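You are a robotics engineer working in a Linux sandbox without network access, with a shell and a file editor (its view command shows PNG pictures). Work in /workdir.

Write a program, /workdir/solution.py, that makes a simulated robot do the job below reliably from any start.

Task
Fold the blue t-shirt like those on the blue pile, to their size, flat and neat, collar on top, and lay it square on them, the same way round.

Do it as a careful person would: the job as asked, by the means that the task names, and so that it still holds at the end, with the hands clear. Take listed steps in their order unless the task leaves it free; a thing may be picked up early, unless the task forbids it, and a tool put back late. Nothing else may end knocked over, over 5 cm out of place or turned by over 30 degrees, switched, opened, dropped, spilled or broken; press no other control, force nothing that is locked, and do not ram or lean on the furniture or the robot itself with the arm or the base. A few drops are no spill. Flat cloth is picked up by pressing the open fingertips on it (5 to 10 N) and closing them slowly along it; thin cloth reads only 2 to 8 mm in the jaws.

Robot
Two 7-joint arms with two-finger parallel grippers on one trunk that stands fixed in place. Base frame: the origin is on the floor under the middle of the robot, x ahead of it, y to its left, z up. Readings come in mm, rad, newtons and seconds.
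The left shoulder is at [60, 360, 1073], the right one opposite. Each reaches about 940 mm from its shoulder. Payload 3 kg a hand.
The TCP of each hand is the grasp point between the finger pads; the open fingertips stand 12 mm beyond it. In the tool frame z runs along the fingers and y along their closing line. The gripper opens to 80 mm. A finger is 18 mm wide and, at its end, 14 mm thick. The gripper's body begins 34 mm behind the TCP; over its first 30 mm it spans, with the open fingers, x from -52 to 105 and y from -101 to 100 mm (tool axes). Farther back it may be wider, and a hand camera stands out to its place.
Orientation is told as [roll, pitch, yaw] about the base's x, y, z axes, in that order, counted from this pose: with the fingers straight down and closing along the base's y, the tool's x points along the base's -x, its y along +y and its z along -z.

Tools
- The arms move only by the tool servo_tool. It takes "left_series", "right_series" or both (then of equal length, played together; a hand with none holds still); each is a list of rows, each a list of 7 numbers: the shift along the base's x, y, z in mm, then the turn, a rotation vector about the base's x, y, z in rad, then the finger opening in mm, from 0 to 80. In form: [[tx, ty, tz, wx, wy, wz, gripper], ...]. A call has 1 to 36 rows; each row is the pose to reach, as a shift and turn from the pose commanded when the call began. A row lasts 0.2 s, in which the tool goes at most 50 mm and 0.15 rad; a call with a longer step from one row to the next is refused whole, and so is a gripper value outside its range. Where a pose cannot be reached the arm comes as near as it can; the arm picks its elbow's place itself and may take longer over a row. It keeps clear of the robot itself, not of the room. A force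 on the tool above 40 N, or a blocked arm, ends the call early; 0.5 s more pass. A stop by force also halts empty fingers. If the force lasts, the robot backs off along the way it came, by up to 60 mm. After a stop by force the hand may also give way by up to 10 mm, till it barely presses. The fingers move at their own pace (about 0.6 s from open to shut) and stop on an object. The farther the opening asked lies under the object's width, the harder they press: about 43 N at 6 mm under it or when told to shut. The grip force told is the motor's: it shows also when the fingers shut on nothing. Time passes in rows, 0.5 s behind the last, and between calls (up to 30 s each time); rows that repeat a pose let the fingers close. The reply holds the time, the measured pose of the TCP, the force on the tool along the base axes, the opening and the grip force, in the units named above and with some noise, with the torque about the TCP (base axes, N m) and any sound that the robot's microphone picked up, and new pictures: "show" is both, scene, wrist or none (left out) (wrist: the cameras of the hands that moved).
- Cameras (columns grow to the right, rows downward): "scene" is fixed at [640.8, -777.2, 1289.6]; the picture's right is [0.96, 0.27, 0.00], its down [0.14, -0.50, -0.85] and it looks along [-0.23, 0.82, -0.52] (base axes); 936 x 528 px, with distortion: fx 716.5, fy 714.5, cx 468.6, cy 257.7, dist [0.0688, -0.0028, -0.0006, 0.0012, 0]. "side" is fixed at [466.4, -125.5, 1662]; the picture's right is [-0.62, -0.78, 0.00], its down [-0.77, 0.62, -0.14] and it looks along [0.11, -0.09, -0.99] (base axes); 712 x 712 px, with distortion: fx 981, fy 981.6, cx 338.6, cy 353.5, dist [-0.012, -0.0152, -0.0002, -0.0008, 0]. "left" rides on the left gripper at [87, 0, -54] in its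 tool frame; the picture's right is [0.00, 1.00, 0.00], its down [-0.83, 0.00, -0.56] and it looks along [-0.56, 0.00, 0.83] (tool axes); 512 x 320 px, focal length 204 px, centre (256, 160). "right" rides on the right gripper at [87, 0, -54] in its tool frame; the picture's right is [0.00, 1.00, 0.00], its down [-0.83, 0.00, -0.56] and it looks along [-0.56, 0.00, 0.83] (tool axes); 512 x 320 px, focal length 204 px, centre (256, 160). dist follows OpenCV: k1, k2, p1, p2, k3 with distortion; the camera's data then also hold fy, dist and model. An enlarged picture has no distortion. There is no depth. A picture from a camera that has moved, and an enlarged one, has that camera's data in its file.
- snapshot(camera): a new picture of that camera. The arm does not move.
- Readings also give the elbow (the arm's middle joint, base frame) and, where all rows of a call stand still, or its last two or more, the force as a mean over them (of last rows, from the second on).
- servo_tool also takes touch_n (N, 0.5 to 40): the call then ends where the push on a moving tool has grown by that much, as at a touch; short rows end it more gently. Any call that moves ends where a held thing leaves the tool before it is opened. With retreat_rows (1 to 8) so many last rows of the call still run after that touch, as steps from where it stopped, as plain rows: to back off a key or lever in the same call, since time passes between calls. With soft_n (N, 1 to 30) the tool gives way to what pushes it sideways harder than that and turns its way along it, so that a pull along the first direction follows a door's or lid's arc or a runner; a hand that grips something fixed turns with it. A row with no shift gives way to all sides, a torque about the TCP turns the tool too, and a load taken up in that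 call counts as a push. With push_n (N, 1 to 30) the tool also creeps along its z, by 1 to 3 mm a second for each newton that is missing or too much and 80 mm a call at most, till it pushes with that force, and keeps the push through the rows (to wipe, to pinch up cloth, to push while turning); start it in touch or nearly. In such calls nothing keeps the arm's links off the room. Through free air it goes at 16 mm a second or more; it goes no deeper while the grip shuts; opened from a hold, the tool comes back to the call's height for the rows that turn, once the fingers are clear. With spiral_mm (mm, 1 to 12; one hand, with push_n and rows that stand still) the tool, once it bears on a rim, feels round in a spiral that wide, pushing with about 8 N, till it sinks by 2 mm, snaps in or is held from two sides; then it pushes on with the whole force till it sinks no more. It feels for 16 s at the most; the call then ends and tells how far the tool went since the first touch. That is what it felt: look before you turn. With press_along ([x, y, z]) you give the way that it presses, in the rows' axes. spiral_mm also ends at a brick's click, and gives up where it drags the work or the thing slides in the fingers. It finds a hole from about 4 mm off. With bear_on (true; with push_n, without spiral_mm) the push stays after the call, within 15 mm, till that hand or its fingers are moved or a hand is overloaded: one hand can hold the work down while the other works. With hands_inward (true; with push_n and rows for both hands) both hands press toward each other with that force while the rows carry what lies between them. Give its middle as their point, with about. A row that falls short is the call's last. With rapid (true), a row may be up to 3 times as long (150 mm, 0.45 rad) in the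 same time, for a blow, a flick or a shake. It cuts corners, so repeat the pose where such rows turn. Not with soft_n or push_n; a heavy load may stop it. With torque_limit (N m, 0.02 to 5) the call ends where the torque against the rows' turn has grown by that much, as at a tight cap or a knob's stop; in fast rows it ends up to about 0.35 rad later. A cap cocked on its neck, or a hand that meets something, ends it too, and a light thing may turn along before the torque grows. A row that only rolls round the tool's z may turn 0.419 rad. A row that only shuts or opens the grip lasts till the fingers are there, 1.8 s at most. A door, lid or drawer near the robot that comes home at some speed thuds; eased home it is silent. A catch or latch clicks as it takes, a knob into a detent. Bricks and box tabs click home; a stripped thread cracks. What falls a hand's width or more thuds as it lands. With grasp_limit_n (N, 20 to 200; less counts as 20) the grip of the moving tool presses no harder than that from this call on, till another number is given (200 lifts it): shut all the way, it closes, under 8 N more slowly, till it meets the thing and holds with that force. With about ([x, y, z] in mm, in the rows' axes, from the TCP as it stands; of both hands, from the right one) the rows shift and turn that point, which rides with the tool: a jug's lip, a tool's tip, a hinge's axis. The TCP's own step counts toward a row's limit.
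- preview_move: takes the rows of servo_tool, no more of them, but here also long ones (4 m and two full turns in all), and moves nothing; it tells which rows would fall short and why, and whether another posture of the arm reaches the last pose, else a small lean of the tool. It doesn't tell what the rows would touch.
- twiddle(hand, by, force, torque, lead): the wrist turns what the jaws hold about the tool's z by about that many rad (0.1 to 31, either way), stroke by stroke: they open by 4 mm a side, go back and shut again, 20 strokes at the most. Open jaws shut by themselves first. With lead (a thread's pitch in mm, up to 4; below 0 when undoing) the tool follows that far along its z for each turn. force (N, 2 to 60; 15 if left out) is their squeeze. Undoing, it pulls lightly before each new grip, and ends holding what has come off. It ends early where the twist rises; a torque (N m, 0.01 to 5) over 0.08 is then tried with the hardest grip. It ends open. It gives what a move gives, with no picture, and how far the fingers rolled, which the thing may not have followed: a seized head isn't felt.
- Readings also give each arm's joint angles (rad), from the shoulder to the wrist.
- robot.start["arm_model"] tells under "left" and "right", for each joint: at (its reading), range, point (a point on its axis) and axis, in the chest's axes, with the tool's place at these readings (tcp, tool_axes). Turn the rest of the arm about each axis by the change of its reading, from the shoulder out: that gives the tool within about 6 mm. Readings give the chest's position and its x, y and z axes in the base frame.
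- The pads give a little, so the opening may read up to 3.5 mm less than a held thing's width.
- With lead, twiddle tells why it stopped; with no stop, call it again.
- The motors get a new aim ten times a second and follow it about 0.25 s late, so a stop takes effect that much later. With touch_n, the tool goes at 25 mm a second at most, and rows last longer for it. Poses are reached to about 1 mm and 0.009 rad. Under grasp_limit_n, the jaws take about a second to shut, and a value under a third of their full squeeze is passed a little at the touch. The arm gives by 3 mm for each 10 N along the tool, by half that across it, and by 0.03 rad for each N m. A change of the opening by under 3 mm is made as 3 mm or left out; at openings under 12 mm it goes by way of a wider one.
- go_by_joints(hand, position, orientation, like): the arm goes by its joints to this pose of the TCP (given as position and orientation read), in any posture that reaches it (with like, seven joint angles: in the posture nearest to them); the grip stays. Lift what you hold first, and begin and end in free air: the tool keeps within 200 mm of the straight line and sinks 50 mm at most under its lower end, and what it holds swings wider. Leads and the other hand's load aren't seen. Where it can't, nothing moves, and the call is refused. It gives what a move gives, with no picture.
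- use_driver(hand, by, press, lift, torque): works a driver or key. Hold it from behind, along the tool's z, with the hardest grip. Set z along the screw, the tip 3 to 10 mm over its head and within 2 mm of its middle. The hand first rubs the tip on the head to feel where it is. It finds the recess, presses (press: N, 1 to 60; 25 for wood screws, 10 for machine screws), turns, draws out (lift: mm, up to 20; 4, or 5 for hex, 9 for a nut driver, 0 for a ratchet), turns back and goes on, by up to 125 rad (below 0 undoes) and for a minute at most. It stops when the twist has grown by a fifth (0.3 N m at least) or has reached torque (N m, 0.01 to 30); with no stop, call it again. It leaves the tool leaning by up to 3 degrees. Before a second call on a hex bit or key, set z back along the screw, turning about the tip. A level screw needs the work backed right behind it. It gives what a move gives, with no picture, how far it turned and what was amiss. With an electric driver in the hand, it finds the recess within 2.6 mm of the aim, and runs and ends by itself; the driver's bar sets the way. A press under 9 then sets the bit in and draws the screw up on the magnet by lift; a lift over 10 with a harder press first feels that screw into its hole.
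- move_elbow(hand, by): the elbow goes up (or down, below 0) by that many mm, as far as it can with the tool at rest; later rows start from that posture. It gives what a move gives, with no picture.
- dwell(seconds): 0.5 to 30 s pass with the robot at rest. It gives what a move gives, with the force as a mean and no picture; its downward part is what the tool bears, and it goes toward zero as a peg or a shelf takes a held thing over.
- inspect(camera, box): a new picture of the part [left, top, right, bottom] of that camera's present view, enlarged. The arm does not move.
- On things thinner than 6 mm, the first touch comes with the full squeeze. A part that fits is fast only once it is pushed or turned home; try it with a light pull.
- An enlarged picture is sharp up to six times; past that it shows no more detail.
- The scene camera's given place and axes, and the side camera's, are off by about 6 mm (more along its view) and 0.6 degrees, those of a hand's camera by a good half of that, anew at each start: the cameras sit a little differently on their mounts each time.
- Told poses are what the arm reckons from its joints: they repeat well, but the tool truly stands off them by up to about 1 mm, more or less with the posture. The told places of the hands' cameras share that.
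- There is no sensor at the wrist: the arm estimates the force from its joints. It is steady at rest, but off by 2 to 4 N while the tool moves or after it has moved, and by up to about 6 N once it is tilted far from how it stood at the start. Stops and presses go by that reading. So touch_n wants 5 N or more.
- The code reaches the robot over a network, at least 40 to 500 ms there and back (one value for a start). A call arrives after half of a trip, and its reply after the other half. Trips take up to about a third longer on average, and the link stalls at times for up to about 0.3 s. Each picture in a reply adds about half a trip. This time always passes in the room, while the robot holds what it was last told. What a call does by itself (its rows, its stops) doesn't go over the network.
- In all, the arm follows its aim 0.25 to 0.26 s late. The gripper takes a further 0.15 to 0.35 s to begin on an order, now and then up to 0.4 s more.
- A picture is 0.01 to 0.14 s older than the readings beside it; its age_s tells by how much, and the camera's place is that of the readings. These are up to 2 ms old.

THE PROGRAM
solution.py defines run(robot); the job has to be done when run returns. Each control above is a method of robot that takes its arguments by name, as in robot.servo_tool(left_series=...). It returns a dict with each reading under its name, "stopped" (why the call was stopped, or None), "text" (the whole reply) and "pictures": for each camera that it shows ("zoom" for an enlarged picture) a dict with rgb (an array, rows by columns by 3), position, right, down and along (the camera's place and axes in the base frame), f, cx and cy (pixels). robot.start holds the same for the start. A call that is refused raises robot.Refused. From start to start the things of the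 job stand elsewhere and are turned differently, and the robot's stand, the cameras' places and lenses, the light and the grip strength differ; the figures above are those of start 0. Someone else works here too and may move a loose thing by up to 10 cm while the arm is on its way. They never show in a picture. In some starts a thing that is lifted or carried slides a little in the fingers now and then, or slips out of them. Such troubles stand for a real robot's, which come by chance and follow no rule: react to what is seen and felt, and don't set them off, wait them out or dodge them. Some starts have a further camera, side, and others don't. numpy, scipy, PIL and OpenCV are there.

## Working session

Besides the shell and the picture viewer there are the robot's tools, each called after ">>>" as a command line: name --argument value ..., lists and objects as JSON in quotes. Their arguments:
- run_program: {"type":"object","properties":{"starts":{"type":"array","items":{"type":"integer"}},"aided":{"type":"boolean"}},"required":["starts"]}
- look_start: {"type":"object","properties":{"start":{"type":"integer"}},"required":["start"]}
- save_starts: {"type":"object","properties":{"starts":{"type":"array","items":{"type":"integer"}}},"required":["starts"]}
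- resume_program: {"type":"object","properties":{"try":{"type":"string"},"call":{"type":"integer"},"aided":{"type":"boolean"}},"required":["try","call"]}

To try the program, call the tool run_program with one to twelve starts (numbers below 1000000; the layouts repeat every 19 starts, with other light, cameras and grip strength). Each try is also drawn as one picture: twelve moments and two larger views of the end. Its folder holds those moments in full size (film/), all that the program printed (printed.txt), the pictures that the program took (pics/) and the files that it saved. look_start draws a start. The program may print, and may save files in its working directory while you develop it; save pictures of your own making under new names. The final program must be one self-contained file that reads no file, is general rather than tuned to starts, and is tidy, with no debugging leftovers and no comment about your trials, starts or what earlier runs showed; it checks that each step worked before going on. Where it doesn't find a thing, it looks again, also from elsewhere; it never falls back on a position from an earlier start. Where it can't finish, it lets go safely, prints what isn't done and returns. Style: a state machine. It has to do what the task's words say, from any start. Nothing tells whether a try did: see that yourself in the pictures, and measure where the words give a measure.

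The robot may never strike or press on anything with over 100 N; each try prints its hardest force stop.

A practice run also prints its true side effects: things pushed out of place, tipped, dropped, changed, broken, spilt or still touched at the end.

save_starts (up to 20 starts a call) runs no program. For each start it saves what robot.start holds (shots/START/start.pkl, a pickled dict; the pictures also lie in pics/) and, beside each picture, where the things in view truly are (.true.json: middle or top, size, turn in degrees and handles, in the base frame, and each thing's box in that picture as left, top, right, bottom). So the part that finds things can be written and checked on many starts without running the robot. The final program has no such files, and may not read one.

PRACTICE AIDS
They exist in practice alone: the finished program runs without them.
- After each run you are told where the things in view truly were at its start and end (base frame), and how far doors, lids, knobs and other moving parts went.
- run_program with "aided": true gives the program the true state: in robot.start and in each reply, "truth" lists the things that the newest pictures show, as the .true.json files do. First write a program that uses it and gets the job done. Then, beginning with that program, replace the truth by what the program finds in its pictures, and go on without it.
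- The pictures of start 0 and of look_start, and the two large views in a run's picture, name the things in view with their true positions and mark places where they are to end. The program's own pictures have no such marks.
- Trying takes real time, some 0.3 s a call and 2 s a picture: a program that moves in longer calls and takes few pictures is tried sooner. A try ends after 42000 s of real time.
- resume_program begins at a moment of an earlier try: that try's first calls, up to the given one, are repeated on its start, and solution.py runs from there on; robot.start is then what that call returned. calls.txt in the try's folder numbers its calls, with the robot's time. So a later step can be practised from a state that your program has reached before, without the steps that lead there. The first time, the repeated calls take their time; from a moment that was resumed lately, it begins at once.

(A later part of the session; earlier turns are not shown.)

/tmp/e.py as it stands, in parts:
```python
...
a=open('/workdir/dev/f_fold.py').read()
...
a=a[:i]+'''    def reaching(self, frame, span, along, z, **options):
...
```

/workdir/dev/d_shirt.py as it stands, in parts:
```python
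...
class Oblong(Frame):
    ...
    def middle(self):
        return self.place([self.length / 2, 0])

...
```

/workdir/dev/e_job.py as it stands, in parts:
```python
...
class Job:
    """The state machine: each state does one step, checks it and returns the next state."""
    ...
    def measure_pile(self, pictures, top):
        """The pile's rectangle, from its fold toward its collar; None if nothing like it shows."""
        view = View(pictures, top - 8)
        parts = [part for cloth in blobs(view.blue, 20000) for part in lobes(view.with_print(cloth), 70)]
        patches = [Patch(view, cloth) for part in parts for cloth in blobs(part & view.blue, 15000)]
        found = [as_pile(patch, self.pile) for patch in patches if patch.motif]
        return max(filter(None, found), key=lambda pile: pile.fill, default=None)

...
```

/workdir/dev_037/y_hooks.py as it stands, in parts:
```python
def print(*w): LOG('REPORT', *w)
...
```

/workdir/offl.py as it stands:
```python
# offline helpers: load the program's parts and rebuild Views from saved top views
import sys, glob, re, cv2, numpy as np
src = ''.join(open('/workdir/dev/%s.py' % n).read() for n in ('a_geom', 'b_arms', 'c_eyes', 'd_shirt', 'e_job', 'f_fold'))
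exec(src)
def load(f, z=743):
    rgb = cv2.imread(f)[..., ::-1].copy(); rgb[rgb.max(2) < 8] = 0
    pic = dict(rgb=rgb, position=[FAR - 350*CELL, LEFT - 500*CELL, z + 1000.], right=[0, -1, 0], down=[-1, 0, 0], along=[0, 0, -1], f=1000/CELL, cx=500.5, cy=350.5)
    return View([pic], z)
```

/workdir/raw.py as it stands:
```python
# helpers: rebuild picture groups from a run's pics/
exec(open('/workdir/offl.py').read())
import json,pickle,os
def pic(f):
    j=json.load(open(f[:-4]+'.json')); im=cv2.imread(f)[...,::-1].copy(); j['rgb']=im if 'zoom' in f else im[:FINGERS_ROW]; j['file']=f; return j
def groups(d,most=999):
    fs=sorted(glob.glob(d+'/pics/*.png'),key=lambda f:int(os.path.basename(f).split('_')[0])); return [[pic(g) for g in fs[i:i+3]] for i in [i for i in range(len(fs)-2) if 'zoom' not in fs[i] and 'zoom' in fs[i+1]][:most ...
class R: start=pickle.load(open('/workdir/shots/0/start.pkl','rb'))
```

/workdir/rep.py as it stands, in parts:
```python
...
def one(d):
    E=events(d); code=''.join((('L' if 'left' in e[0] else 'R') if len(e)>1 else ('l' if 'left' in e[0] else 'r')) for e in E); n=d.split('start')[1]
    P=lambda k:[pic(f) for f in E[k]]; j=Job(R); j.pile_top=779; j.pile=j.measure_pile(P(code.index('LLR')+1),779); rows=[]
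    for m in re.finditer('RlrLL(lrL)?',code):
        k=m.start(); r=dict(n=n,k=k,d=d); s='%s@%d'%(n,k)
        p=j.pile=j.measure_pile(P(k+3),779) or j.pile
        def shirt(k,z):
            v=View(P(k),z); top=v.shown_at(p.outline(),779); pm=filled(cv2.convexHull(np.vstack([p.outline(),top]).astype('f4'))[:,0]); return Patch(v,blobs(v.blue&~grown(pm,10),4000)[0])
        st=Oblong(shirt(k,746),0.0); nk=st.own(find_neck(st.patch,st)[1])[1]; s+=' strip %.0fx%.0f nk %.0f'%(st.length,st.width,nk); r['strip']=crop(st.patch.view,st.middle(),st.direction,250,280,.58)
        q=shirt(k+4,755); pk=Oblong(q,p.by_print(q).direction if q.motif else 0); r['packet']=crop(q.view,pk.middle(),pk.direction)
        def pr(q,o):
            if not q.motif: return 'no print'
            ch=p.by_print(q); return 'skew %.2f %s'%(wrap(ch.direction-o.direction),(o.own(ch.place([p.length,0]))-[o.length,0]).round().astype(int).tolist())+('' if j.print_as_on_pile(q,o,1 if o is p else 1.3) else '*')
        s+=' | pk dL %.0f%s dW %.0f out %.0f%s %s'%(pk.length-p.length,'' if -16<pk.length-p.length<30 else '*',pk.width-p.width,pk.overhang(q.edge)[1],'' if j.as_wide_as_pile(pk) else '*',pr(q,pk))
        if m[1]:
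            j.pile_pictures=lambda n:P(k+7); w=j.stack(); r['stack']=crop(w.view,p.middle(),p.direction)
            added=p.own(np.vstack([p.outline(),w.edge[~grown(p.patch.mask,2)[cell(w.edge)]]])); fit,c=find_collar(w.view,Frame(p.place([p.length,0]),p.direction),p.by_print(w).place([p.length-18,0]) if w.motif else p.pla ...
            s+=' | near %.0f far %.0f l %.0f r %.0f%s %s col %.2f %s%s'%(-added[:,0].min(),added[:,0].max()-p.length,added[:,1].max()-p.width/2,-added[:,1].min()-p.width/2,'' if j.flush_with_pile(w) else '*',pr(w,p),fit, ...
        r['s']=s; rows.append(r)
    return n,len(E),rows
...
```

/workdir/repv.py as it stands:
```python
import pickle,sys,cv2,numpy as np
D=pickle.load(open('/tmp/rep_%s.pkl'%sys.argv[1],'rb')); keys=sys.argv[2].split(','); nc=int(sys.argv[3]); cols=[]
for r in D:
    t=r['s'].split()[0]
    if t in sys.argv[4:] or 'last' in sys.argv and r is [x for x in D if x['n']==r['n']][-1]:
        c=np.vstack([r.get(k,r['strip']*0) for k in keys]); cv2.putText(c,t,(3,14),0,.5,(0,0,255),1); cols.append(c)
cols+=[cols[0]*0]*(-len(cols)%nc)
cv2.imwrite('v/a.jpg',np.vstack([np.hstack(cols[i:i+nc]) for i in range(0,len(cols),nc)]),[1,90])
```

>>> run_program --starts '[172,175,176,179,180,182,189,190,200,202,203,204]'

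```text
start 172: the program ran to its end; ended at 1621 s after 558 calls; force stops 0; side effects: none; picture: runs/038_start172/film.png
truly, at the start (base frame, mm): blue t-shirt middle [570.0, -127.0, 762.0], its own corners (two of the hem, then the upper outer ends) [[517.0, -144.0, 743.0], [575.0, -122.0, 742.0], [595.0, -193.0, 741.0], [542.0, -8.0, 741.0]], the middle of its top edge [620.0, -99.0, 742.0], 22% lying open; yellow cloth middle [605.0, -517.0, 761.0], its own corners [[540.0, -456.0, 741.0], [494.0, -518.0, 761.0], [712.0, -594.0, 743.0], [651.0, -406.0, 743.0]], 24% lying open; folded blue t-shirt middle [610.0, 153.0, 771.0], turned -74.0 degrees; folded blue t-shirt middle [620.0, 165.0, 750.0], turned -76.0 degrees; blue pilot middle [578.0, 322.0, 758.0], turned -90.0 degrees; wing strut middle [690.0, 325.0, 792.0], turned -90.0 degrees; red pilot middle [438.0, 322.0, 758.0], turned -90.0 degrees
truly, at the end (base frame, mm): blue t-shirt middle [588.0, 148.0, 796.0], its own corners (two of the hem, then the upper outer ends) [[657.0, 186.0, 789.0], [693.0, 131.0, 789.0], [606.0, 167.0, 794.0], [621.0, 131.0, 801.0]], the middle of its top edge [689.0, 190.0, 799.0], 28% lying open; biplane fuselage middle [568.0, 627.0, 812.0], turned -90.0 degrees; black engine middle [403.0, 532.0, 757.0], turned -96.0 degrees; yellow cloth middle [605.0, -517.0, 761.0], its own corners [[540.0, -456.0, 741.0], [494.0, -518.0, 761.0], [712.0, -594.0, 743.0], [651.0, -406.0, 743.0]], 24% lying open
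The shirt does not lie square on the pile: taking it off.
Putting the shirt down to take it anew.
Putting the shirt down to take it anew.
A fold has gone wrong: opening the shirt again.
Done: the shirt lies folded on the pile.

start 175: the program ran to its end; ended at 129 s after 56 calls; force stops 0; side effects: none; picture: runs/038_start175/film.png
truly, at the start (base frame, mm): blue t-shirt middle [628.0, -112.0, 762.0], its own corners (two of the hem, then the upper outer ends) [[592.0, -155.0, 743.0], [629.0, -105.0, 742.0], [684.0, -155.0, 741.0], [540.0, -26.0, 741.0]], the middle of its top edge [655.0, -61.0, 742.0], 22% lying open; folded blue t-shirt middle [589.0, 157.0, 771.0], turned -79.0 degrees; folded blue t-shirt middle [600.0, 169.0, 750.0], turned -81.0 degrees; yellow cloth middle [656.0, -467.0, 761.0], its own corners [[590.0, -406.0, 741.0], [544.0, -468.0, 761.0], [762.0, -544.0, 743.0], [701.0, -355.0, 743.0]], 24% lying open; blue pilot middle [628.0, 372.0, 758.0], turned -90.0 degrees; red pilot middle [488.0, 372.0, 758.0], turned -90.0 degrees; wing strut middle [740.0, 375.0, 792.0], turned -90.0 degrees; wing strut middle [740.0, 413.0, 792.0], turned -90.0 degrees; brass sleeve middle [628.0, 432.0, 762.0], turned -90.0 degrees; wing thumb nut middle [558.0, 422.0, 746.0], turned -90.0 degrees
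truly, at the end (base frame, mm): blue t-shirt middle [628.0, -112.0, 762.0], its own corners (two of the hem, then the upper outer ends) [[592.0, -155.0, 743.0], [629.0, -105.0, 742.0], [684.0, -155.0, 741.0], [540.0, -26.0, 741.0]], the middle of its top edge [655.0, -61.0, 742.0], 22% lying open; black engine middle [453.0, 582.0, 757.0], turned -96.0 degrees; red tail fin middle [478.0, 462.0, 768.0], turned -82.0 degrees; biplane fuselage middle [618.0, 677.0, 812.0], turned -90.0 degrees
Not done: the pile of folded shirts was not found.

start 176: the program ran to its end; ended at 1267 s after 401 calls; force stops 0; side effects: none; picture: runs/038_start176/film.png
truly, at the start (base frame, mm): blue t-shirt middle [550.0, -214.0, 762.0], its own corners (two of the hem, then the upper outer ends) [[496.0, -227.0, 743.0], [555.0, -209.0, 742.0], [570.0, -281.0, 741.0], [528.0, -93.0, 742.0]], the middle of its top edge [602.0, -188.0, 742.0], 22% lying open; folded blue t-shirt middle [516.0, 126.0, 771.0], turned -110.0 degrees; folded blue t-shirt middle [525.0, 129.0, 750.0], turned -113.0 degrees; yellow cloth middle [606.0, -517.0, 761.0], its own corners [[540.0, -456.0, 741.0], [494.0, -518.0, 761.0], [712.0, -594.0, 743.0], [651.0, -405.0, 743.0]], 24% lying open; blue pilot middle [578.0, 322.0, 758.0], turned -90.0 degrees; red pilot middle [438.0, 322.0, 758.0], turned -90.0 degrees; wing strut middle [690.0, 325.0, 792.0], turned -90.0 degrees; wing thumb nut middle [508.0, 372.0, 746.0], turned -90.0 degrees
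truly, at the end (base frame, mm): blue t-shirt middle [497.0, 137.0, 797.0], its own corners (two of the hem, then the upper outer ends) [[593.0, 126.0, 791.0], [569.0, 105.0, 795.0], [487.0, 109.0, 798.0], [530.0, 150.0, 796.0]], the middle of its top edge [590.0, 102.0, 789.0], 25% lying open; biplane fuselage middle [568.0, 627.0, 812.0], turned -90.0 degrees; black engine middle [403.0, 532.0, 757.0], turned -96.0 degrees; yellow cloth middle [606.0, -517.0, 761.0], its own corners [[533.0, -444.0, 741.0], [494.0, -518.0, 761.0], [712.0, -594.0, 743.0], [651.0, -405.0, 743.0]], 24% lying open
The shirt does not lie square on the pile: taking it off.
Putting the shirt down to take it anew.
Done: the shirt lies folded on the pile.

start 179: the program ran to its end; ended at 424 s after 154 calls; force stops 0; side effects: none; picture: runs/038_start179/film.png
truly, at the start (base frame, mm): blue t-shirt middle [568.0, -89.0, 762.0], its own corners (two of the hem, then the upper outer ends) [[525.0, -124.0, 743.0], [571.0, -83.0, 742.0], [616.0, -141.0, 741.0], [497.0, 11.0, 742.0]], the middle of its top edge [604.0, -44.0, 742.0], 22% lying open; folded blue t-shirt middle [525.0, 198.0, 771.0], turned -86.0 degrees; folded blue t-shirt middle [537.0, 204.0, 750.0], turned -89.0 degrees; yellow cloth middle [606.0, -417.0, 761.0], its own corners [[540.0, -356.0, 741.0], [494.0, -418.0, 761.0], [712.0, -494.0, 743.0], [651.0, -305.0, 743.0]], 24% lying open; red pilot middle [438.0, 422.0, 758.0], turned -90.0 degrees; blue pilot middle [578.0, 422.0, 758.0], turned -90.0 degrees; wing strut middle [690.0, 425.0, 792.0], turned -90.0 degrees; wing thumb nut middle [508.0, 472.0, 746.0], turned -90.0 degrees; brass sleeve middle [578.0, 482.0, 762.0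], turned -90.0 degrees; wing strut middle [690.0, 463.0, 792.0], turned -90.0 degrees; wooden propeller middle [644.0, 482.0, 768.0], turned -90.0 degrees; red tail fin middle [428.0, 512.0, 768.0], turned -82.0 degrees; wing strut middle [690.0, 501.0, 792.0], turned -90.0 degrees; strut block middle [668.0, 482.0, 755.0], turned -90.0 degrees
truly, at the end (base frame, mm): blue t-shirt middle [516.0, 195.0, 796.0], its own corners (two of the hem, then the upper outer ends) [[581.0, 192.0, 797.0], [616.0, 152.0, 788.0], [527.0, 165.0, 790.0], [540.0, 245.0, 806.0]], the middle of its top edge [621.0, 210.0, 783.0], 25% lying open; black engine middle [403.0, 632.0, 757.0], turned -96.0 degrees; red tail fin middle [428.0, 512.0, 768.0], turned -82.0 degrees; wing thumb nut middle [508.0, 532.0, 746.0], turned -90.0 degrees; brass sleeve middle [578.0, 532.0, 762.0], turned -90.0 degrees; biplane fuselage middle [568.0, 727.0, 812.0], turned -90.0 degrees; brass sleeve middle [578.0, 482.0, 762.0], turned -90.0 degrees; wing thumb nut middle [508.0, 472.0, 746.0], turned -90.0 degrees; red pilot middle [438.0, 422.0, 758.0], turned -90.0 degrees
Done: the shirt lies folded on the pile.

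start 180: the program ran to its end; ended at 611 s after 209 calls; force stops 0; side effects: none; picture: runs/038_start180/film.png
truly, at the start (base frame, mm): blue t-shirt middle [538.0, 11.0, 762.0], its own corners (two of the hem, then the upper outer ends) [[488.0, -14.0, 743.0], [542.0, 17.0, 742.0], [573.0, -50.0, 741.0], [490.0, 125.0, 742.0]], the middle of its top edge [583.0, 48.0, 742.0], 22% lying open; yellow cloth middle [605.0, -317.0, 761.0], its own corners [[540.0, -256.0, 741.0], [494.0, -318.0, 761.0], [712.0, -394.0, 743.0], [651.0, -205.0, 743.0]], 24% lying open; folded blue t-shirt middle [628.0, 299.0, 771.0], turned -63.0 degrees; folded blue t-shirt middle [635.0, 304.0, 750.0], turned -66.0 degrees; blue pilot middle [578.0, 522.0, 758.0], turned -90.0 degrees; red pilot middle [438.0, 522.0, 758.0], turned -90.0 degrees; wing strut middle [690.0, 525.0, 792.0], turned -90.0 degrees; wing strut middle [690.0, 563.0, 792.0], turned -90.0 degrees; wing thumb nut middle [508.0, 572.0, 746.0], turned -90.0 degrees; brass sleeve middle [578.0, 582.0, 762.0], turned -90.0 degrees; wooden propeller middle [644.0, 582.0, 768.0], turned -90.0 degrees
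truly, at the end (base frame, mm): blue t-shirt middle [627.0, 302.0, 795.0], its own corners (two of the hem, then the upper outer ends) [[655.0, 374.0, 800.0], [705.0, 319.0, 794.0], [666.0, 279.0, 798.0], [616.0, 359.0, 796.0]], the middle of its top edge [729.0, 339.0, 775.0], 28% lying open; red tail fin middle [428.0, 612.0, 768.0], turned -82.0 degrees; red pilot middle [438.0, 522.0, 758.0], turned -90.0 degrees; wing thumb nut middle [508.0, 572.0, 746.0], turned -90.0 degrees; wing thumb nut middle [508.0, 632.0, 746.0], turned -90.0 degrees; brass sleeve middle [578.0, 582.0, 762.0], turned -90.0 degrees; brass sleeve middle [578.0, 632.0, 762.0], turned -90.0 degrees; black engine middle [403.0, 732.0, 757.0], turned -96.0 degrees; blue pilot middle [578.0, 522.0, 758.0], turned -90.0 degrees; wooden propeller middle [644.0, 582.0, 768.0], turned -90.0 degrees; wing strut middle [690.0, 601.0, 792.0], turned -90.0 degrees
Done: the shirt lies folded on the pile.

start 182: the program ran to its end; ended at 1352 s after 453 calls; force stops 0; side effects: none; picture: runs/038_start182/film.png
truly, at the start (base frame, mm): blue t-shirt middle [623.0, -250.0, 762.0], its own corners (two of the hem, then the upper outer ends) [[573.0, -274.0, 743.0], [627.0, -244.0, 742.0], [656.0, -312.0, 741.0], [577.0, -136.0, 742.0]], the middle of its top edge [668.0, -214.0, 742.0], 22% lying open; folded blue t-shirt middle [634.0, 96.0, 771.0], turned -94.0 degrees; folded blue t-shirt middle [644.0, 95.0, 750.0], turned -97.0 degrees; blue pilot middle [678.0, 272.0, 758.0], turned -90.0 degrees; wing strut middle [790.0, 275.0, 792.0], turned -90.0 degrees; red pilot middle [538.0, 272.0, 758.0], turned -90.0 degrees; wing strut middle [790.0, 313.0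, 792.0], turned -90.0 degrees; brass sleeve middle [678.0, 332.0, 762.0], turned -90.0 degrees; wooden propeller middle [744.0, 332.0, 768.0], turned -90.0 degrees; wing thumb nut middle [608.0, 322.0, 746.0], turned -90.0 degrees; wing strut middle [790.0, 351.0, 792.0], turned -90.0 degrees; strut block middle [768.0, 332.0, 755.0], turned -90.0 degrees; yellow cloth middle [705.0, -567.0, 761.0], its own corners [[640.0, -506.0, 741.0], [594.0, -568.0, 761.0], [812.0, -644.0, 743.0], [751.0, -456.0, 743.0]], 24% lying open; brass sleeve middle [678.0, 382.0, 762.0], turned -90.0 degrees; red tail fin middle [528.0, 362.0, 768.0], turned -82.0 degrees; wing strut middle [790.0, 389.0, 792.0], turned -90.0 degrees
truly, at the end (base frame, mm): blue t-shirt middle [622.0, 90.0, 795.0], its own corners (two of the hem, then the upper outer ends) [[696.0, 105.0, 792.0], [687.0, 56.0, 790.0], [632.0, 60.0, 789.0], [659.0, 96.0, 788.0]], the middle of its top edge [739.0, 77.0, 783.0], 28% lying open; black engine middle [503.0, 482.0, 757.0], turned -96.0 degrees
The shirt does not lie square on the pile: taking it off.
Putting the shirt down to take it anew.
Done: the shirt lies folded on the pile.

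start 189: the program ran to its end; ended at 595 s after 194 calls; force stops 0; side effects: none; picture: runs/038_start189/film.png
truly, at the start (base frame, mm): blue t-shirt middle [452.0, 21.0, 762.0], its own corners (two of the hem, then the upper outer ends) [[401.0, -1.0, 743.0], [457.0, 27.0, 742.0], [483.0, -42.0, 741.0], [412.0, 137.0, 741.0]], the middle of its top edge [499.0, 54.0, 742.0], 22% lying open; yellow cloth middle [556.0, -367.0, 761.0], its own corners [[490.0, -306.0, 741.0], [444.0, -368.0, 761.0], [662.0, -444.0, 743.0], [601.0, -255.0, 743.0]], 24% lying open; folded blue t-shirt middle [480.0, 290.0, 771.0], turned -95.0 degrees; folded blue t-shirt middle [490.0, 288.0, 750.0], turned -98.0 degrees; wing strut middle [640.0, 475.0, 792.0], turned -90.0 degrees; wing strut middle [640.0, 513.0, 792.0], turned -90.0 degrees; blue pilot middle [528.0, 472.0, 758.0], turned -90.0 degrees
truly, at the end (base frame, mm): blue t-shirt middle [477.0, 292.0, 795.0], its own corners (two of the hem, then the upper outer ends) [[566.0, 311.0, 792.0], [569.0, 250.0, 793.0], [520.0, 268.0, 786.0], [484.0, 310.0, 786.0]], the middle of its top edge [579.0, 284.0, 788.0], 27% lying open; brass sleeve middle [528.0, 582.0, 762.0], turned -90.0 degrees; brass sleeve middle [528.0, 532.0, 762.0], turned -90.0 degrees; wing thumb nut middle [458.0, 582.0, 746.0], turned -90.0 degrees; red tail fin middle [378.0, 562.0, 768.0], turned -82.0 degrees; wing strut middle [640.0, 589.0, 792.0], turned -90.0 degrees; wooden propeller middle [594.0, 532.0, 768.0], turned -90.0 degrees; wing thumb nut middle [458.0, 522.0, 746.0], turned -90.0 degrees; wing strut middle [640.0, 551.0, 792.0], turned -90.0 degrees; black engine middle [353.0, 682.0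, 757.0], turned -96.0 degrees; red pilot middle [388.0, 472.0, 758.0], turned -90.0 degrees; wing strut middle [640.0, 513.0, 792.0], turned -90.0 degrees; blue pilot middle [528.0, 472.0, 758.0], turned -90.0 degrees; biplane fuselage middle [518.0, 777.0, 812.0], turned -90.0 degrees; wing strut middle [640.0, 475.0, 792.0], turned -90.0 degrees
Putting the shirt down to take it anew.
Done: the shirt lies folded on the pile.

start 190: the program ran to its end; ended at 487 s after 164 calls; force stops 0; side effects: none; picture: runs/038_start190/film.png
truly, at the start (base frame, mm): blue t-shirt middle [603.0, -240.0, 762.0], its own corners (two of the hem, then the upper outer ends) [[551.0, -262.0, 743.0], [607.0, -234.0, 742.0], [634.0, -303.0, 741.0], [561.0, -124.0, 742.0]], the middle of its top edge [649.0, -206.0, 742.0], 22% lying open; red pilot middle [538.0, 272.0, 758.0], turned -90.0 degrees; folded blue t-shirt middle [732.0, 40.0, 771.0], turned -88.0 degrees
truly, at the end (base frame, mm): blue t-shirt middle [718.0, 43.0, 795.0], its own corners (two of the hem, then the upper outer ends) [[812.0, 78.0, 797.0], [801.0, 8.0, 797.0], [716.0, 47.0, 787.0], [717.0, 88.0, 802.0]], the middle of its top edge [826.0, 61.0, 791.0], 26% lying open; black engine middle [503.0, 482.0, 757.0], turned -96.0 degrees
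Done: the shirt lies folded on the pile.

start 200: the program ran to its end; ended at 633 s after 197 calls; force stops 0; side effects: none; picture: runs/038_start200/film.png
truly, at the start (base frame, mm): blue t-shirt middle [611.0, -176.0, 762.0], its own corners (two of the hem, then the upper outer ends) [[567.0, -210.0, 743.0], [614.0, -170.0, 742.0], [657.0, -230.0, 741.0], [543.0, -74.0, 742.0]], the middle of its top edge [648.0, -132.0, 742.0], 22% lying open; yellow cloth middle [706.0, -517.0, 761.0], its own corners [[640.0, -456.0, 741.0], [594.0, -518.0, 761.0], [812.0, -594.0, 743.0], [751.0, -405.0, 743.0]], 24% lying open; red pilot middle [538.0, 322.0, 758.0], turned -90.0 degrees
truly, at the end (base frame, mm): blue t-shirt middle [729.0, 151.0, 794.0], its own corners (two of the hem, then the upper outer ends) [[827.0, 150.0, 792.0], [789.0, 87.0, 791.0], [758.0, 163.0, 792.0], [778.0, 104.0, 806.0]], the middle of its top edge [819.0, 86.0, 783.0], 30% lying open; black engine middle [503.0, 532.0, 757.0], turned -96.0 degrees
Done: the shirt lies folded on the pile.

start 202: the program ran to its end; ended at 4130 s after 1250 calls; force stops 0; side effects: none; picture: runs/038_start202/film.png
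truly, at the start (base frame, mm): blue t-shirt middle [718.0, -219.0, 762.0], its own corners (two of the hem, then the upper outer ends) [[664.0, -232.0, 743.0], [723.0, -214.0, 742.0], [738.0, -286.0, 741.0], [696.0, -98.0, 742.0]], the middle of its top edge [769.0, -193.0, 742.0], 22% lying open; yellow cloth middle [756.0, -517.0, 761.0], its own corners [[690.0, -456.0, 741.0], [644.0, -518.0, 761.0], [862.0, -594.0, 743.0], [801.0, -405.0, 743.0]], 24% lying open
truly, at the end (base frame, mm): blue t-shirt middle [731.0, 152.0, 796.0], its own corners (two of the hem, then the upper outer ends) [[792.0, 245.0, 797.0], [839.0, 160.0, 793.0], [761.0, 137.0, 786.0], [709.0, 205.0, 793.0]], the middle of its top edge [817.0, 197.0, 797.0], 26% lying open; black engine middle [553.0, 532.0, 757.0], turned -96.0 degrees
A fold has gone wrong: opening the shirt again.
Putting the shirt down to take it anew.
The shirt does not lie square on the pile: taking it off.
Putting the shirt down to take it anew.
A fold has gone wrong: opening the shirt again.
A fold has gone wrong: opening the shirt again.
Putting the shirt down to take it anew.
Putting the shirt down to take it anew.
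A fold has gone wrong: opening the shirt again.
A fold has gone wrong: opening the shirt again.
Putting the shirt down to take it anew.
Done: the shirt lies folded on the pile.

start 203: the program ran to its end; ended at 750 s after 256 calls; force stops 0; side effects: none; picture: runs/038_start203/film.png
truly, at the start (base frame, mm): blue t-shirt middle [658.0, -213.0, 762.0], its own corners (two of the hem, then the upper outer ends) [[605.0, -231.0, 743.0], [662.0, -208.0, 742.0], [685.0, -278.0, 741.0], [625.0, -94.0, 742.0]], the middle of its top edge [707.0, -182.0, 742.0], 22% lying open; folded blue t-shirt middle [533.0, 159.0, 771.0], turned -83.0 degrees; folded blue t-shirt middle [545.0, 168.0, 750.0], turned -86.0 degrees; red pilot middle [488.0, 322.0, 758.0], turned -90.0 degrees; blue pilot middle [628.0, 322.0, 758.0], turned -90.0 degrees; wing thumb nut middle [558.0, 372.0, 746.0], turned -90.0 degrees; brass sleeve middle [628.0, 382.0, 762.0], turned -90.0 degrees; red tail fin middle [478.0, 412.0, 768.0], turned -82.0 degrees; wing strut middle [740.0, 325.0, 792.0], turned -90.0 degrees; yellow cloth middle [656.0, -517.0, 761.0], its own corners [[590.0, -456.0, 741.0], [544.0, -518.0, 761.0], [762.0, -594.0, 743.0], [701.0, -405.0, 743.0]], 24% lying open; wooden propeller middle [694.0, 382.0, 768.0], turned -90.0 degrees; wing strut middle [740.0, 363.0, 792.0], turned -90.0 degrees; wing thumb nut middle [558.0, 432.0, 746.0], turned -90.0 degrees; brass sleeve middle [628.0, 432.0, 762.0], turned -90.0 degrees
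truly, at the end (base frame, mm): blue t-shirt middle [526.0, 165.0, 797.0], its own corners (two of the hem, then the upper outer ends) [[540.0, 217.0, 798.0], [587.0, 92.0, 803.0], [543.0, 158.0, 787.0], [516.0, 207.0, 790.0]], the middle of its top edge [628.0, 188.0, 786.0], 26% lying open; black engine middle [453.0, 532.0, 757.0], turned -96.0 degrees; biplane fuselage middle [618.0, 627.0, 812.0], turned -90.0 degrees
Putting the shirt down to take it anew.
Putting the shirt down to take it anew.
Done: the shirt lies folded on the pile.

start 204: the program ran to its end; ended at 478 s after 165 calls; force stops 0; side effects: none; picture: runs/038_start204/film.png
truly, at the start (base frame, mm): blue t-shirt middle [475.0, 61.0, 762.0], its own corners (two of the hem, then the upper outer ends) [[426.0, 35.0, 743.0], [479.0, 67.0, 742.0], [511.0, 0.0, 741.0], [426.0, 174.0, 741.0]], the middle of its top edge [519.0, 98.0, 742.0], 22% lying open; yellow cloth middle [505.0, -317.0, 761.0], its own corners [[440.0, -256.0, 741.0], [394.0, -318.0, 761.0], [612.0, -394.0, 743.0], [551.0, -206.0, 743.0]], 24% lying open; wing strut middle [590.0, 525.0, 792.0], turned -90.0 degrees; folded blue t-shirt middle [386.0, 326.0, 771.0], turned -98.0 degrees; wing strut middle [590.0, 563.0, 792.0], turned -90.0 degrees; folded blue t-shirt middle [396.0, 322.0, 750.0], turned -101.0 degrees; wing strut middle [590.0, 601.0, 792.0], turned -90.0 degrees; wooden propeller middle [544.0, 582.0, 768.0], turned -90.0 degrees; strut block middle [568.0, 582.0, 755.0], turned -90.0 degrees
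truly, at the end (base frame, mm): blue t-shirt middle [376.0, 330.0, 795.0], its own corners (two of the hem, then the upper outer ends) [[457.0, 371.0, 800.0], [457.0, 298.0, 793.0], [380.0, 306.0, 797.0], [425.0, 369.0, 786.0]], the middle of its top edge [480.0, 303.0, 783.0], 29% lying open; wing strut middle [590.0, 601.0, 792.0], turned -90.0 degrees; wooden propeller middle [544.0, 582.0, 768.0], turned -90.0 degrees; wing strut middle [590.0, 563.0, 792.0], turned -90.0 degrees; wing strut middle [590.0, 639.0, 792.0], turned -90.0 degrees; brass sleeve middle [478.0, 582.0, 762.0], turned -90.0 degrees; brass sleeve middle [478.0, 632.0, 762.0], turned -90.0 degrees; wing strut middle [590.0, 525.0, 792.0], turned -90.0 degrees; blue pilot middle [478.0, 522.0, 758.0], turned -90.0 degrees; wing thumb nut middle [408.0, 572.0, 746.0], turned -90.0 degrees; wing thumb nut middle [408.0, 632.0, 746.0], turned -90.0 degrees; red tail fin middle [328.0, 612.0, 768.0], turned -82.0 degrees; red pilot middle [338.0, 522.0, 758.0], turned -90.0 degrees; strut block middle [568.0, 582.0, 755.0], turned -90.0 degrees
Done: the shirt lies folded on the pile.
```

```bash
cd /workdir; ls runs/038_start175/pics/*.png; sed -i "s/    P=lambda k:\[pic(f) for f in E\[k\]\]; j=Job(R)/    if 'LLR' not in code: return n,len(E),[]\n&/" rep.py; python3 rep.py 038; python3 repv.py 038 stack 6 last
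```

```text
runs/038_start175/pics/000_left.png
runs/038_start175/pics/000_right.png
runs/038_start175/pics/000_scene.png
runs/038_start175/pics/000_side.png
runs/038_start175/pics/003_right.png
runs/038_start175/pics/005_right.png
runs/038_start175/pics/012_left.png
runs/038_start175/pics/013_zoom.png
runs/038_start175/pics/014_zoom.png
runs/038_start175/pics/016_left.png
runs/038_start175/pics/017_zoom.png
runs/038_start175/pics/018_zoom.png
runs/038_start175/pics/027_left.png
runs/038_start175/pics/028_zoom.png
runs/038_start175/pics/029_zoom.png
runs/038_start175/pics/031_left.png
runs/038_start175/pics/032_zoom.png
runs/038_start175/pics/033_zoom.png
runs/038_start175/pics/042_left.png
runs/038_start175/pics/043_zoom.png
runs/038_start175/pics/044_zoom.png
runs/038_start175/pics/046_left.png
runs/038_start175/pics/047_zoom.png
runs/038_start175/pics/048_zoom.png
runs/038_start175/pics/057_left.png
runs/038_start175/pics/058_zoom.png
runs/038_start175/pics/059_zoom.png
runs/038_start175/pics/061_left.png
runs/038_start175/pics/062_zoom.png
runs/038_start175/pics/063_zoom.png
172@17 strip 434x194 nk -6 | pk dL 6 dW 14 out 8 skew -0.06 [16, -13] | near 6 far 4 l 21 r 18* skew -0.09 [10, -20] col 0.88 [-8, -10]
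172@57 strip 441x187 nk 3 | pk dL -1 dW 16 out 2 skew -0.02 [1, 0] | near 8 far 0 l 13 r 11 skew 0.07 [-11, 16] col 0.85 [-30, 8]
175 none (10 events)
176@14 strip 436x171 nk -12 | pk dL 12 dW 2 out 6 skew 0.09 [3, 0] | near 12 far 0 l 26 r 8* skew -0.05 [5, -17] col 0.91 [-12, -8]
176@42 strip 434x164 nk -0 | pk dL -7 dW -7 out 8 skew 0.03 [9, -1] | near 9 far 0 l 1 r 1 skew 0.01 [-1, 0] col 0.89 [-18, 2]
179@13 strip 431x170 nk 12 | pk dL 7 dW -4 out 3 skew -0.03 [15, 2] | near 8 far 2 l 0 r 5 skew -0.09 [7, -11] col 0.88 [-10, 2]
180@22 strip 431x174 nk -9 | pk dL -7 dW 1 out 2 skew 0.02 [34, -18] | near 8 far 8 l 11 r 7 skew 0.01 [21, -18] col 0.48 [-2, -8]
182@22 strip 433x171 nk 6 | pk dL 14 dW -4 out 3 skew -0.05 [23, -9] | near 3 far 24 l -0 r 13* skew -0.08 [30, -13] col 0.81 [8, -2]
182@44 strip 433x169 nk 6 | pk dL 11 dW -5 out 5 skew -0.09 [15, -13] | near 1 far 13 l 1 r 10 skew -0.11 [18, -16] col 0.82 [2, -4]
189@16 strip 436x172 nk -6 | pk dL 5 dW 5 out 4 skew 0.00 [8, -1] | near 0 far 6 l 7 r 8 skew -0.01 [5, -5] col 0.75 [-12, 0]
190@14 strip 438x171 nk 9 | pk dL 15 dW -2 out 3 skew -0.05 [0, -4] | near 7 far 0 l 13 r 9 skew 0.02 [-7, 9] col 0.67 [-22, 16]
200@20 strip 440x177 nk 0 | pk dL 10 dW 4 out 4 skew -0.03 [11, -15] | near 2 far 5 l 9 r 16 skew -0.08 [8, -23] col 0.96 [-8, -16]
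202@13 strip 431x178 nk 0 | pk dL -31* dW 36 out 8* skew 0.14 [41, -18]*
202@35 strip 428x180 nk -0 | pk dL -9 dW 6 out 4 skew 0.05 [11, 14] | near 0 far 1 l 14 r 17* skew 0.08 [-5, 24] col 0.78 [-24, 14]
202@58 strip 436x181 nk 9 | pk dL -3 dW 7 out 4 skew 0.18 [12, 37]*
202@101 strip 427x164 nk -3 | pk dL 10 dW 4 out 5 skew 0.18 [3, 28]*
202@133 strip 436x164 nk -6 | pk dL -2 dW -5 out 3 skew 0.01 [8, -3] | near 3 far 0 l 2 r 1 skew -0.00 [-5, -1] col 0.56 [-40, 4]
203@21 strip 428x179 nk 3 | pk dL 1 dW 0 out 6 skew -0.00 [12, 2] | near 0 far 7 l 5 r 0 skew 0.06 [2, 14] col 0.80 [-16, 16]
204@14 strip 444x173 nk 0 | pk dL 15 dW -1 out 2 skew -0.12 [10, -21] | near 10 far 1 l 14 r 13 skew -0.12 [4, -23] col 0.89 [-18, -16]
```

View /workdir/v/a.jpg

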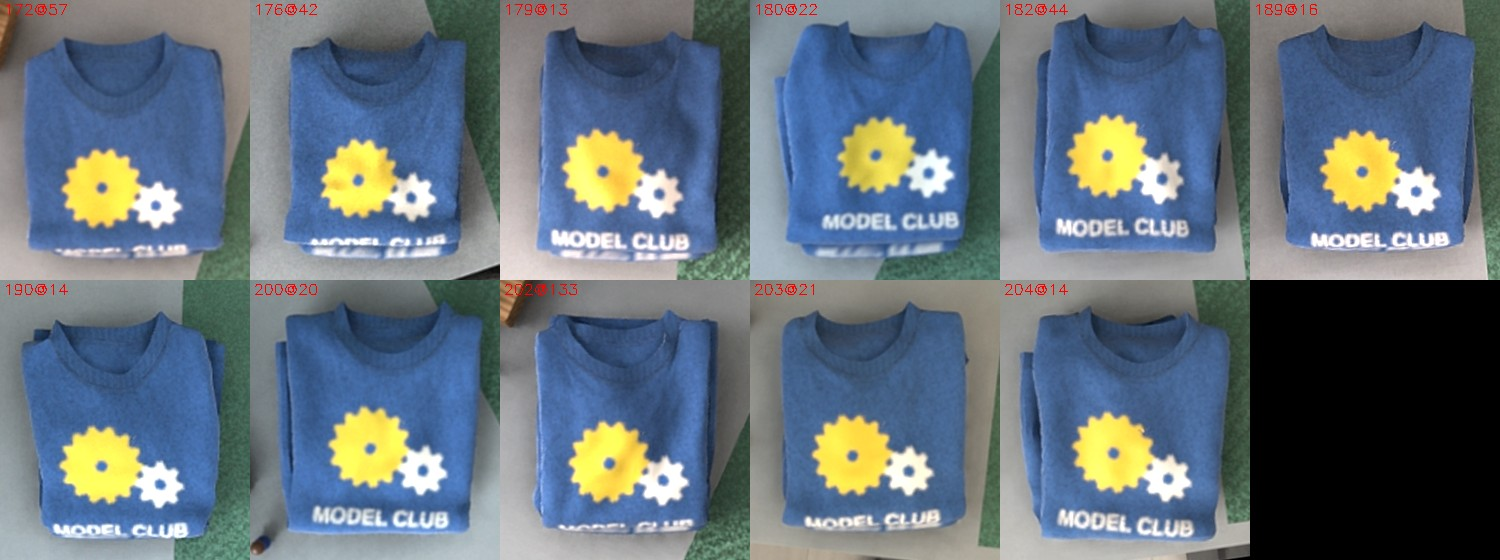

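```bash
cd /workdir && cat > /tmp/p175.py <<'EOF'
exec(open('/workdir/raw.py').read())
G=groups('runs/038_start175'); ims=[]
for g in G:
    j=Job(R)
    out=[]
    for top in (779,790,810):
        p=j.measure_pile(g,top); out.append(p and (p.middle().round().tolist(),round(p.length),round(p.width),round(p.fill,2),round(p.direction,2)))
    print(g[0]['file'],np.round(g[0]['position']),out)
    ims.append(cv2.imread(g[0]['file']))
ims.append(cv2.imread('runs/038_start175/pics/003_right.png'))
cv2.imwrite('v/a.jpg',np.vstack([np.hstack(ims[i:i+3]) for i in (0,3,6)]))
EOF
python3 /tmp/p175.py; cat runs/038_start175/calls.txt | cut -c1-160
```

```text
runs/038_start175/pics/012_left.png [ 569.  164. 1311.] [([590.0, 159.0], 216, 179, np.float64(0.93), np.float64(0.19)), ([589.0, 159.0], 213, 175, np.float64(0.93), np.float64(0.19)), ([589.0, 159.0], 203, 169, np.float64(0.94), np.float64(0.2))]
runs/038_start175/pics/016_left.png [ 569.  158. 1311.] [([590.0, 159.0], 216, 179, np.float64(0.93), np.float64(0.19)), ([590.0, 159.0], 210, 175, np.float64(0.94), np.float64(0.19)), ([588.0, 159.0], 204, 169, np.float64(0.93), np.float64(0.19))]
runs/038_start175/pics/027_left.png [ 569.  -38. 1311.] [([590.0, 157.0], 214, 181, np.float64(0.92), np.float64(0.2)), ([590.0, 153.0], 210, 177, np.float64(0.92), np.float64(0.2)), ([589.0, 146.0], 203, 170, np.float64(0.92), np.float64(0.2))]
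runs/038_start175/pics/031_left.png [ 568.  144. 1311.] [([590.0, 158.0], 217, 179, np.float64(0.93), np.float64(0.2)), ([589.0, 158.0], 212, 175, np.float64(0.93), np.float64(0.19)), ([588.0, 157.0], 204, 169, np.float64(0.93), np.float64(0.2))]
runs/038_start175/pics/042_left.png [ 569.  349. 1311.] [([590.0, 161.0], 218, 186, np.float64(0.93), np.float64(0.19)), ([589.0, 165.0], 213, 182, np.float64(0.93), np.float64(0.19)), ([588.0, 172.0], 204, 175, np.float64(0.93), np.float64(0.19))]
runs/038_start175/pics/046_left.png [ 569.  171. 1311.] [([590.0, 159.0], 217, 179, np.float64(0.93), np.float64(0.19)), ([589.0, 159.0], 212, 176, np.float64(0.93), np.float64(0.2)), ([588.0, 160.0], 204, 169, np.float64(0.93), np.float64(0.19))]
runs/038_start175/pics/057_left.png [ 569. -237. 1311.] [([591.0, 153.0], 212, 189, np.float64(0.9), np.float64(0.18)), ([592.0, 146.0], 205, 185, np.float64(0.87), np.float64(0.18)), ([590.0, 131.0], 200, 178, np.float64(0.9), np.float64(0.18))]
runs/038_start175/pics/061_left.png [ 570.  128. 1312.] [([590.0, 158.0], 217, 179, np.float64(0.93), np.float64(0.2)), ([589.0, 157.0], 212, 175, np.float64(0.93), np.float64(0.2)), ([588.0, 156.0], 204, 168, np.float64(0.93), np.float64(0.19))]
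1 5.9 s servo_tool
2 6.2 s snapshot
3 8.4 s servo_tool
4 8.7 s snapshot
5 15.7 s servo_tool
6 17.0 s servo_tool
7 19.5 s servo_tool
8 24.5 s servo_tool
9 24.7 s snapshot
10 25.0 s inspect
11 25.4 s inspect
12 28.5 s servo_tool
13 28.7 s snapshot
14 29.1 s inspect
15 29.4 s inspect
16 33.1 s servo_tool
17 34.4 s servo_tool
18 42.4 s servo_tool
19 46.3 s servo_tool
20 50.3 s servo_tool
21 50.5 s snapshot
22 50.8 s inspect
23 51.2 s inspect
24 54.3 s servo_tool
25 54.6 s snapshot
26 54.9 s inspect
27 55.3 s inspect
28 58.7 s servo_tool
29 60.1 s servo_tool
30 68.0 s servo_tool
31 71.9 s servo_tool
32 76.0 s servo_tool
33 76.2 s snapshot
34 76.6 s inspect
35 76.9 s inspect
36 79.8 s servo_tool
37 80.0 s snapshot
38 80.4 s inspect
39 80.8 s inspect
40 84.2 s servo_tool
41 85.6 s servo_tool
42 93.5 s servo_tool
43 97.4 s servo_tool
44 101.5 s servo_tool
45 101.7 s snapshot
46 102.1 s inspect
47 102.4 s inspect
48 106.2 s servo_tool
49 106.5 s snapshot
50 106.8 s inspect
51 107.2 s inspect
52 110.6 s servo_tool
53 112.0 s servo_tool
54 119.9 s servo_tool
55 123.8 s servo_tool
56 128.8 s servo_tool
```

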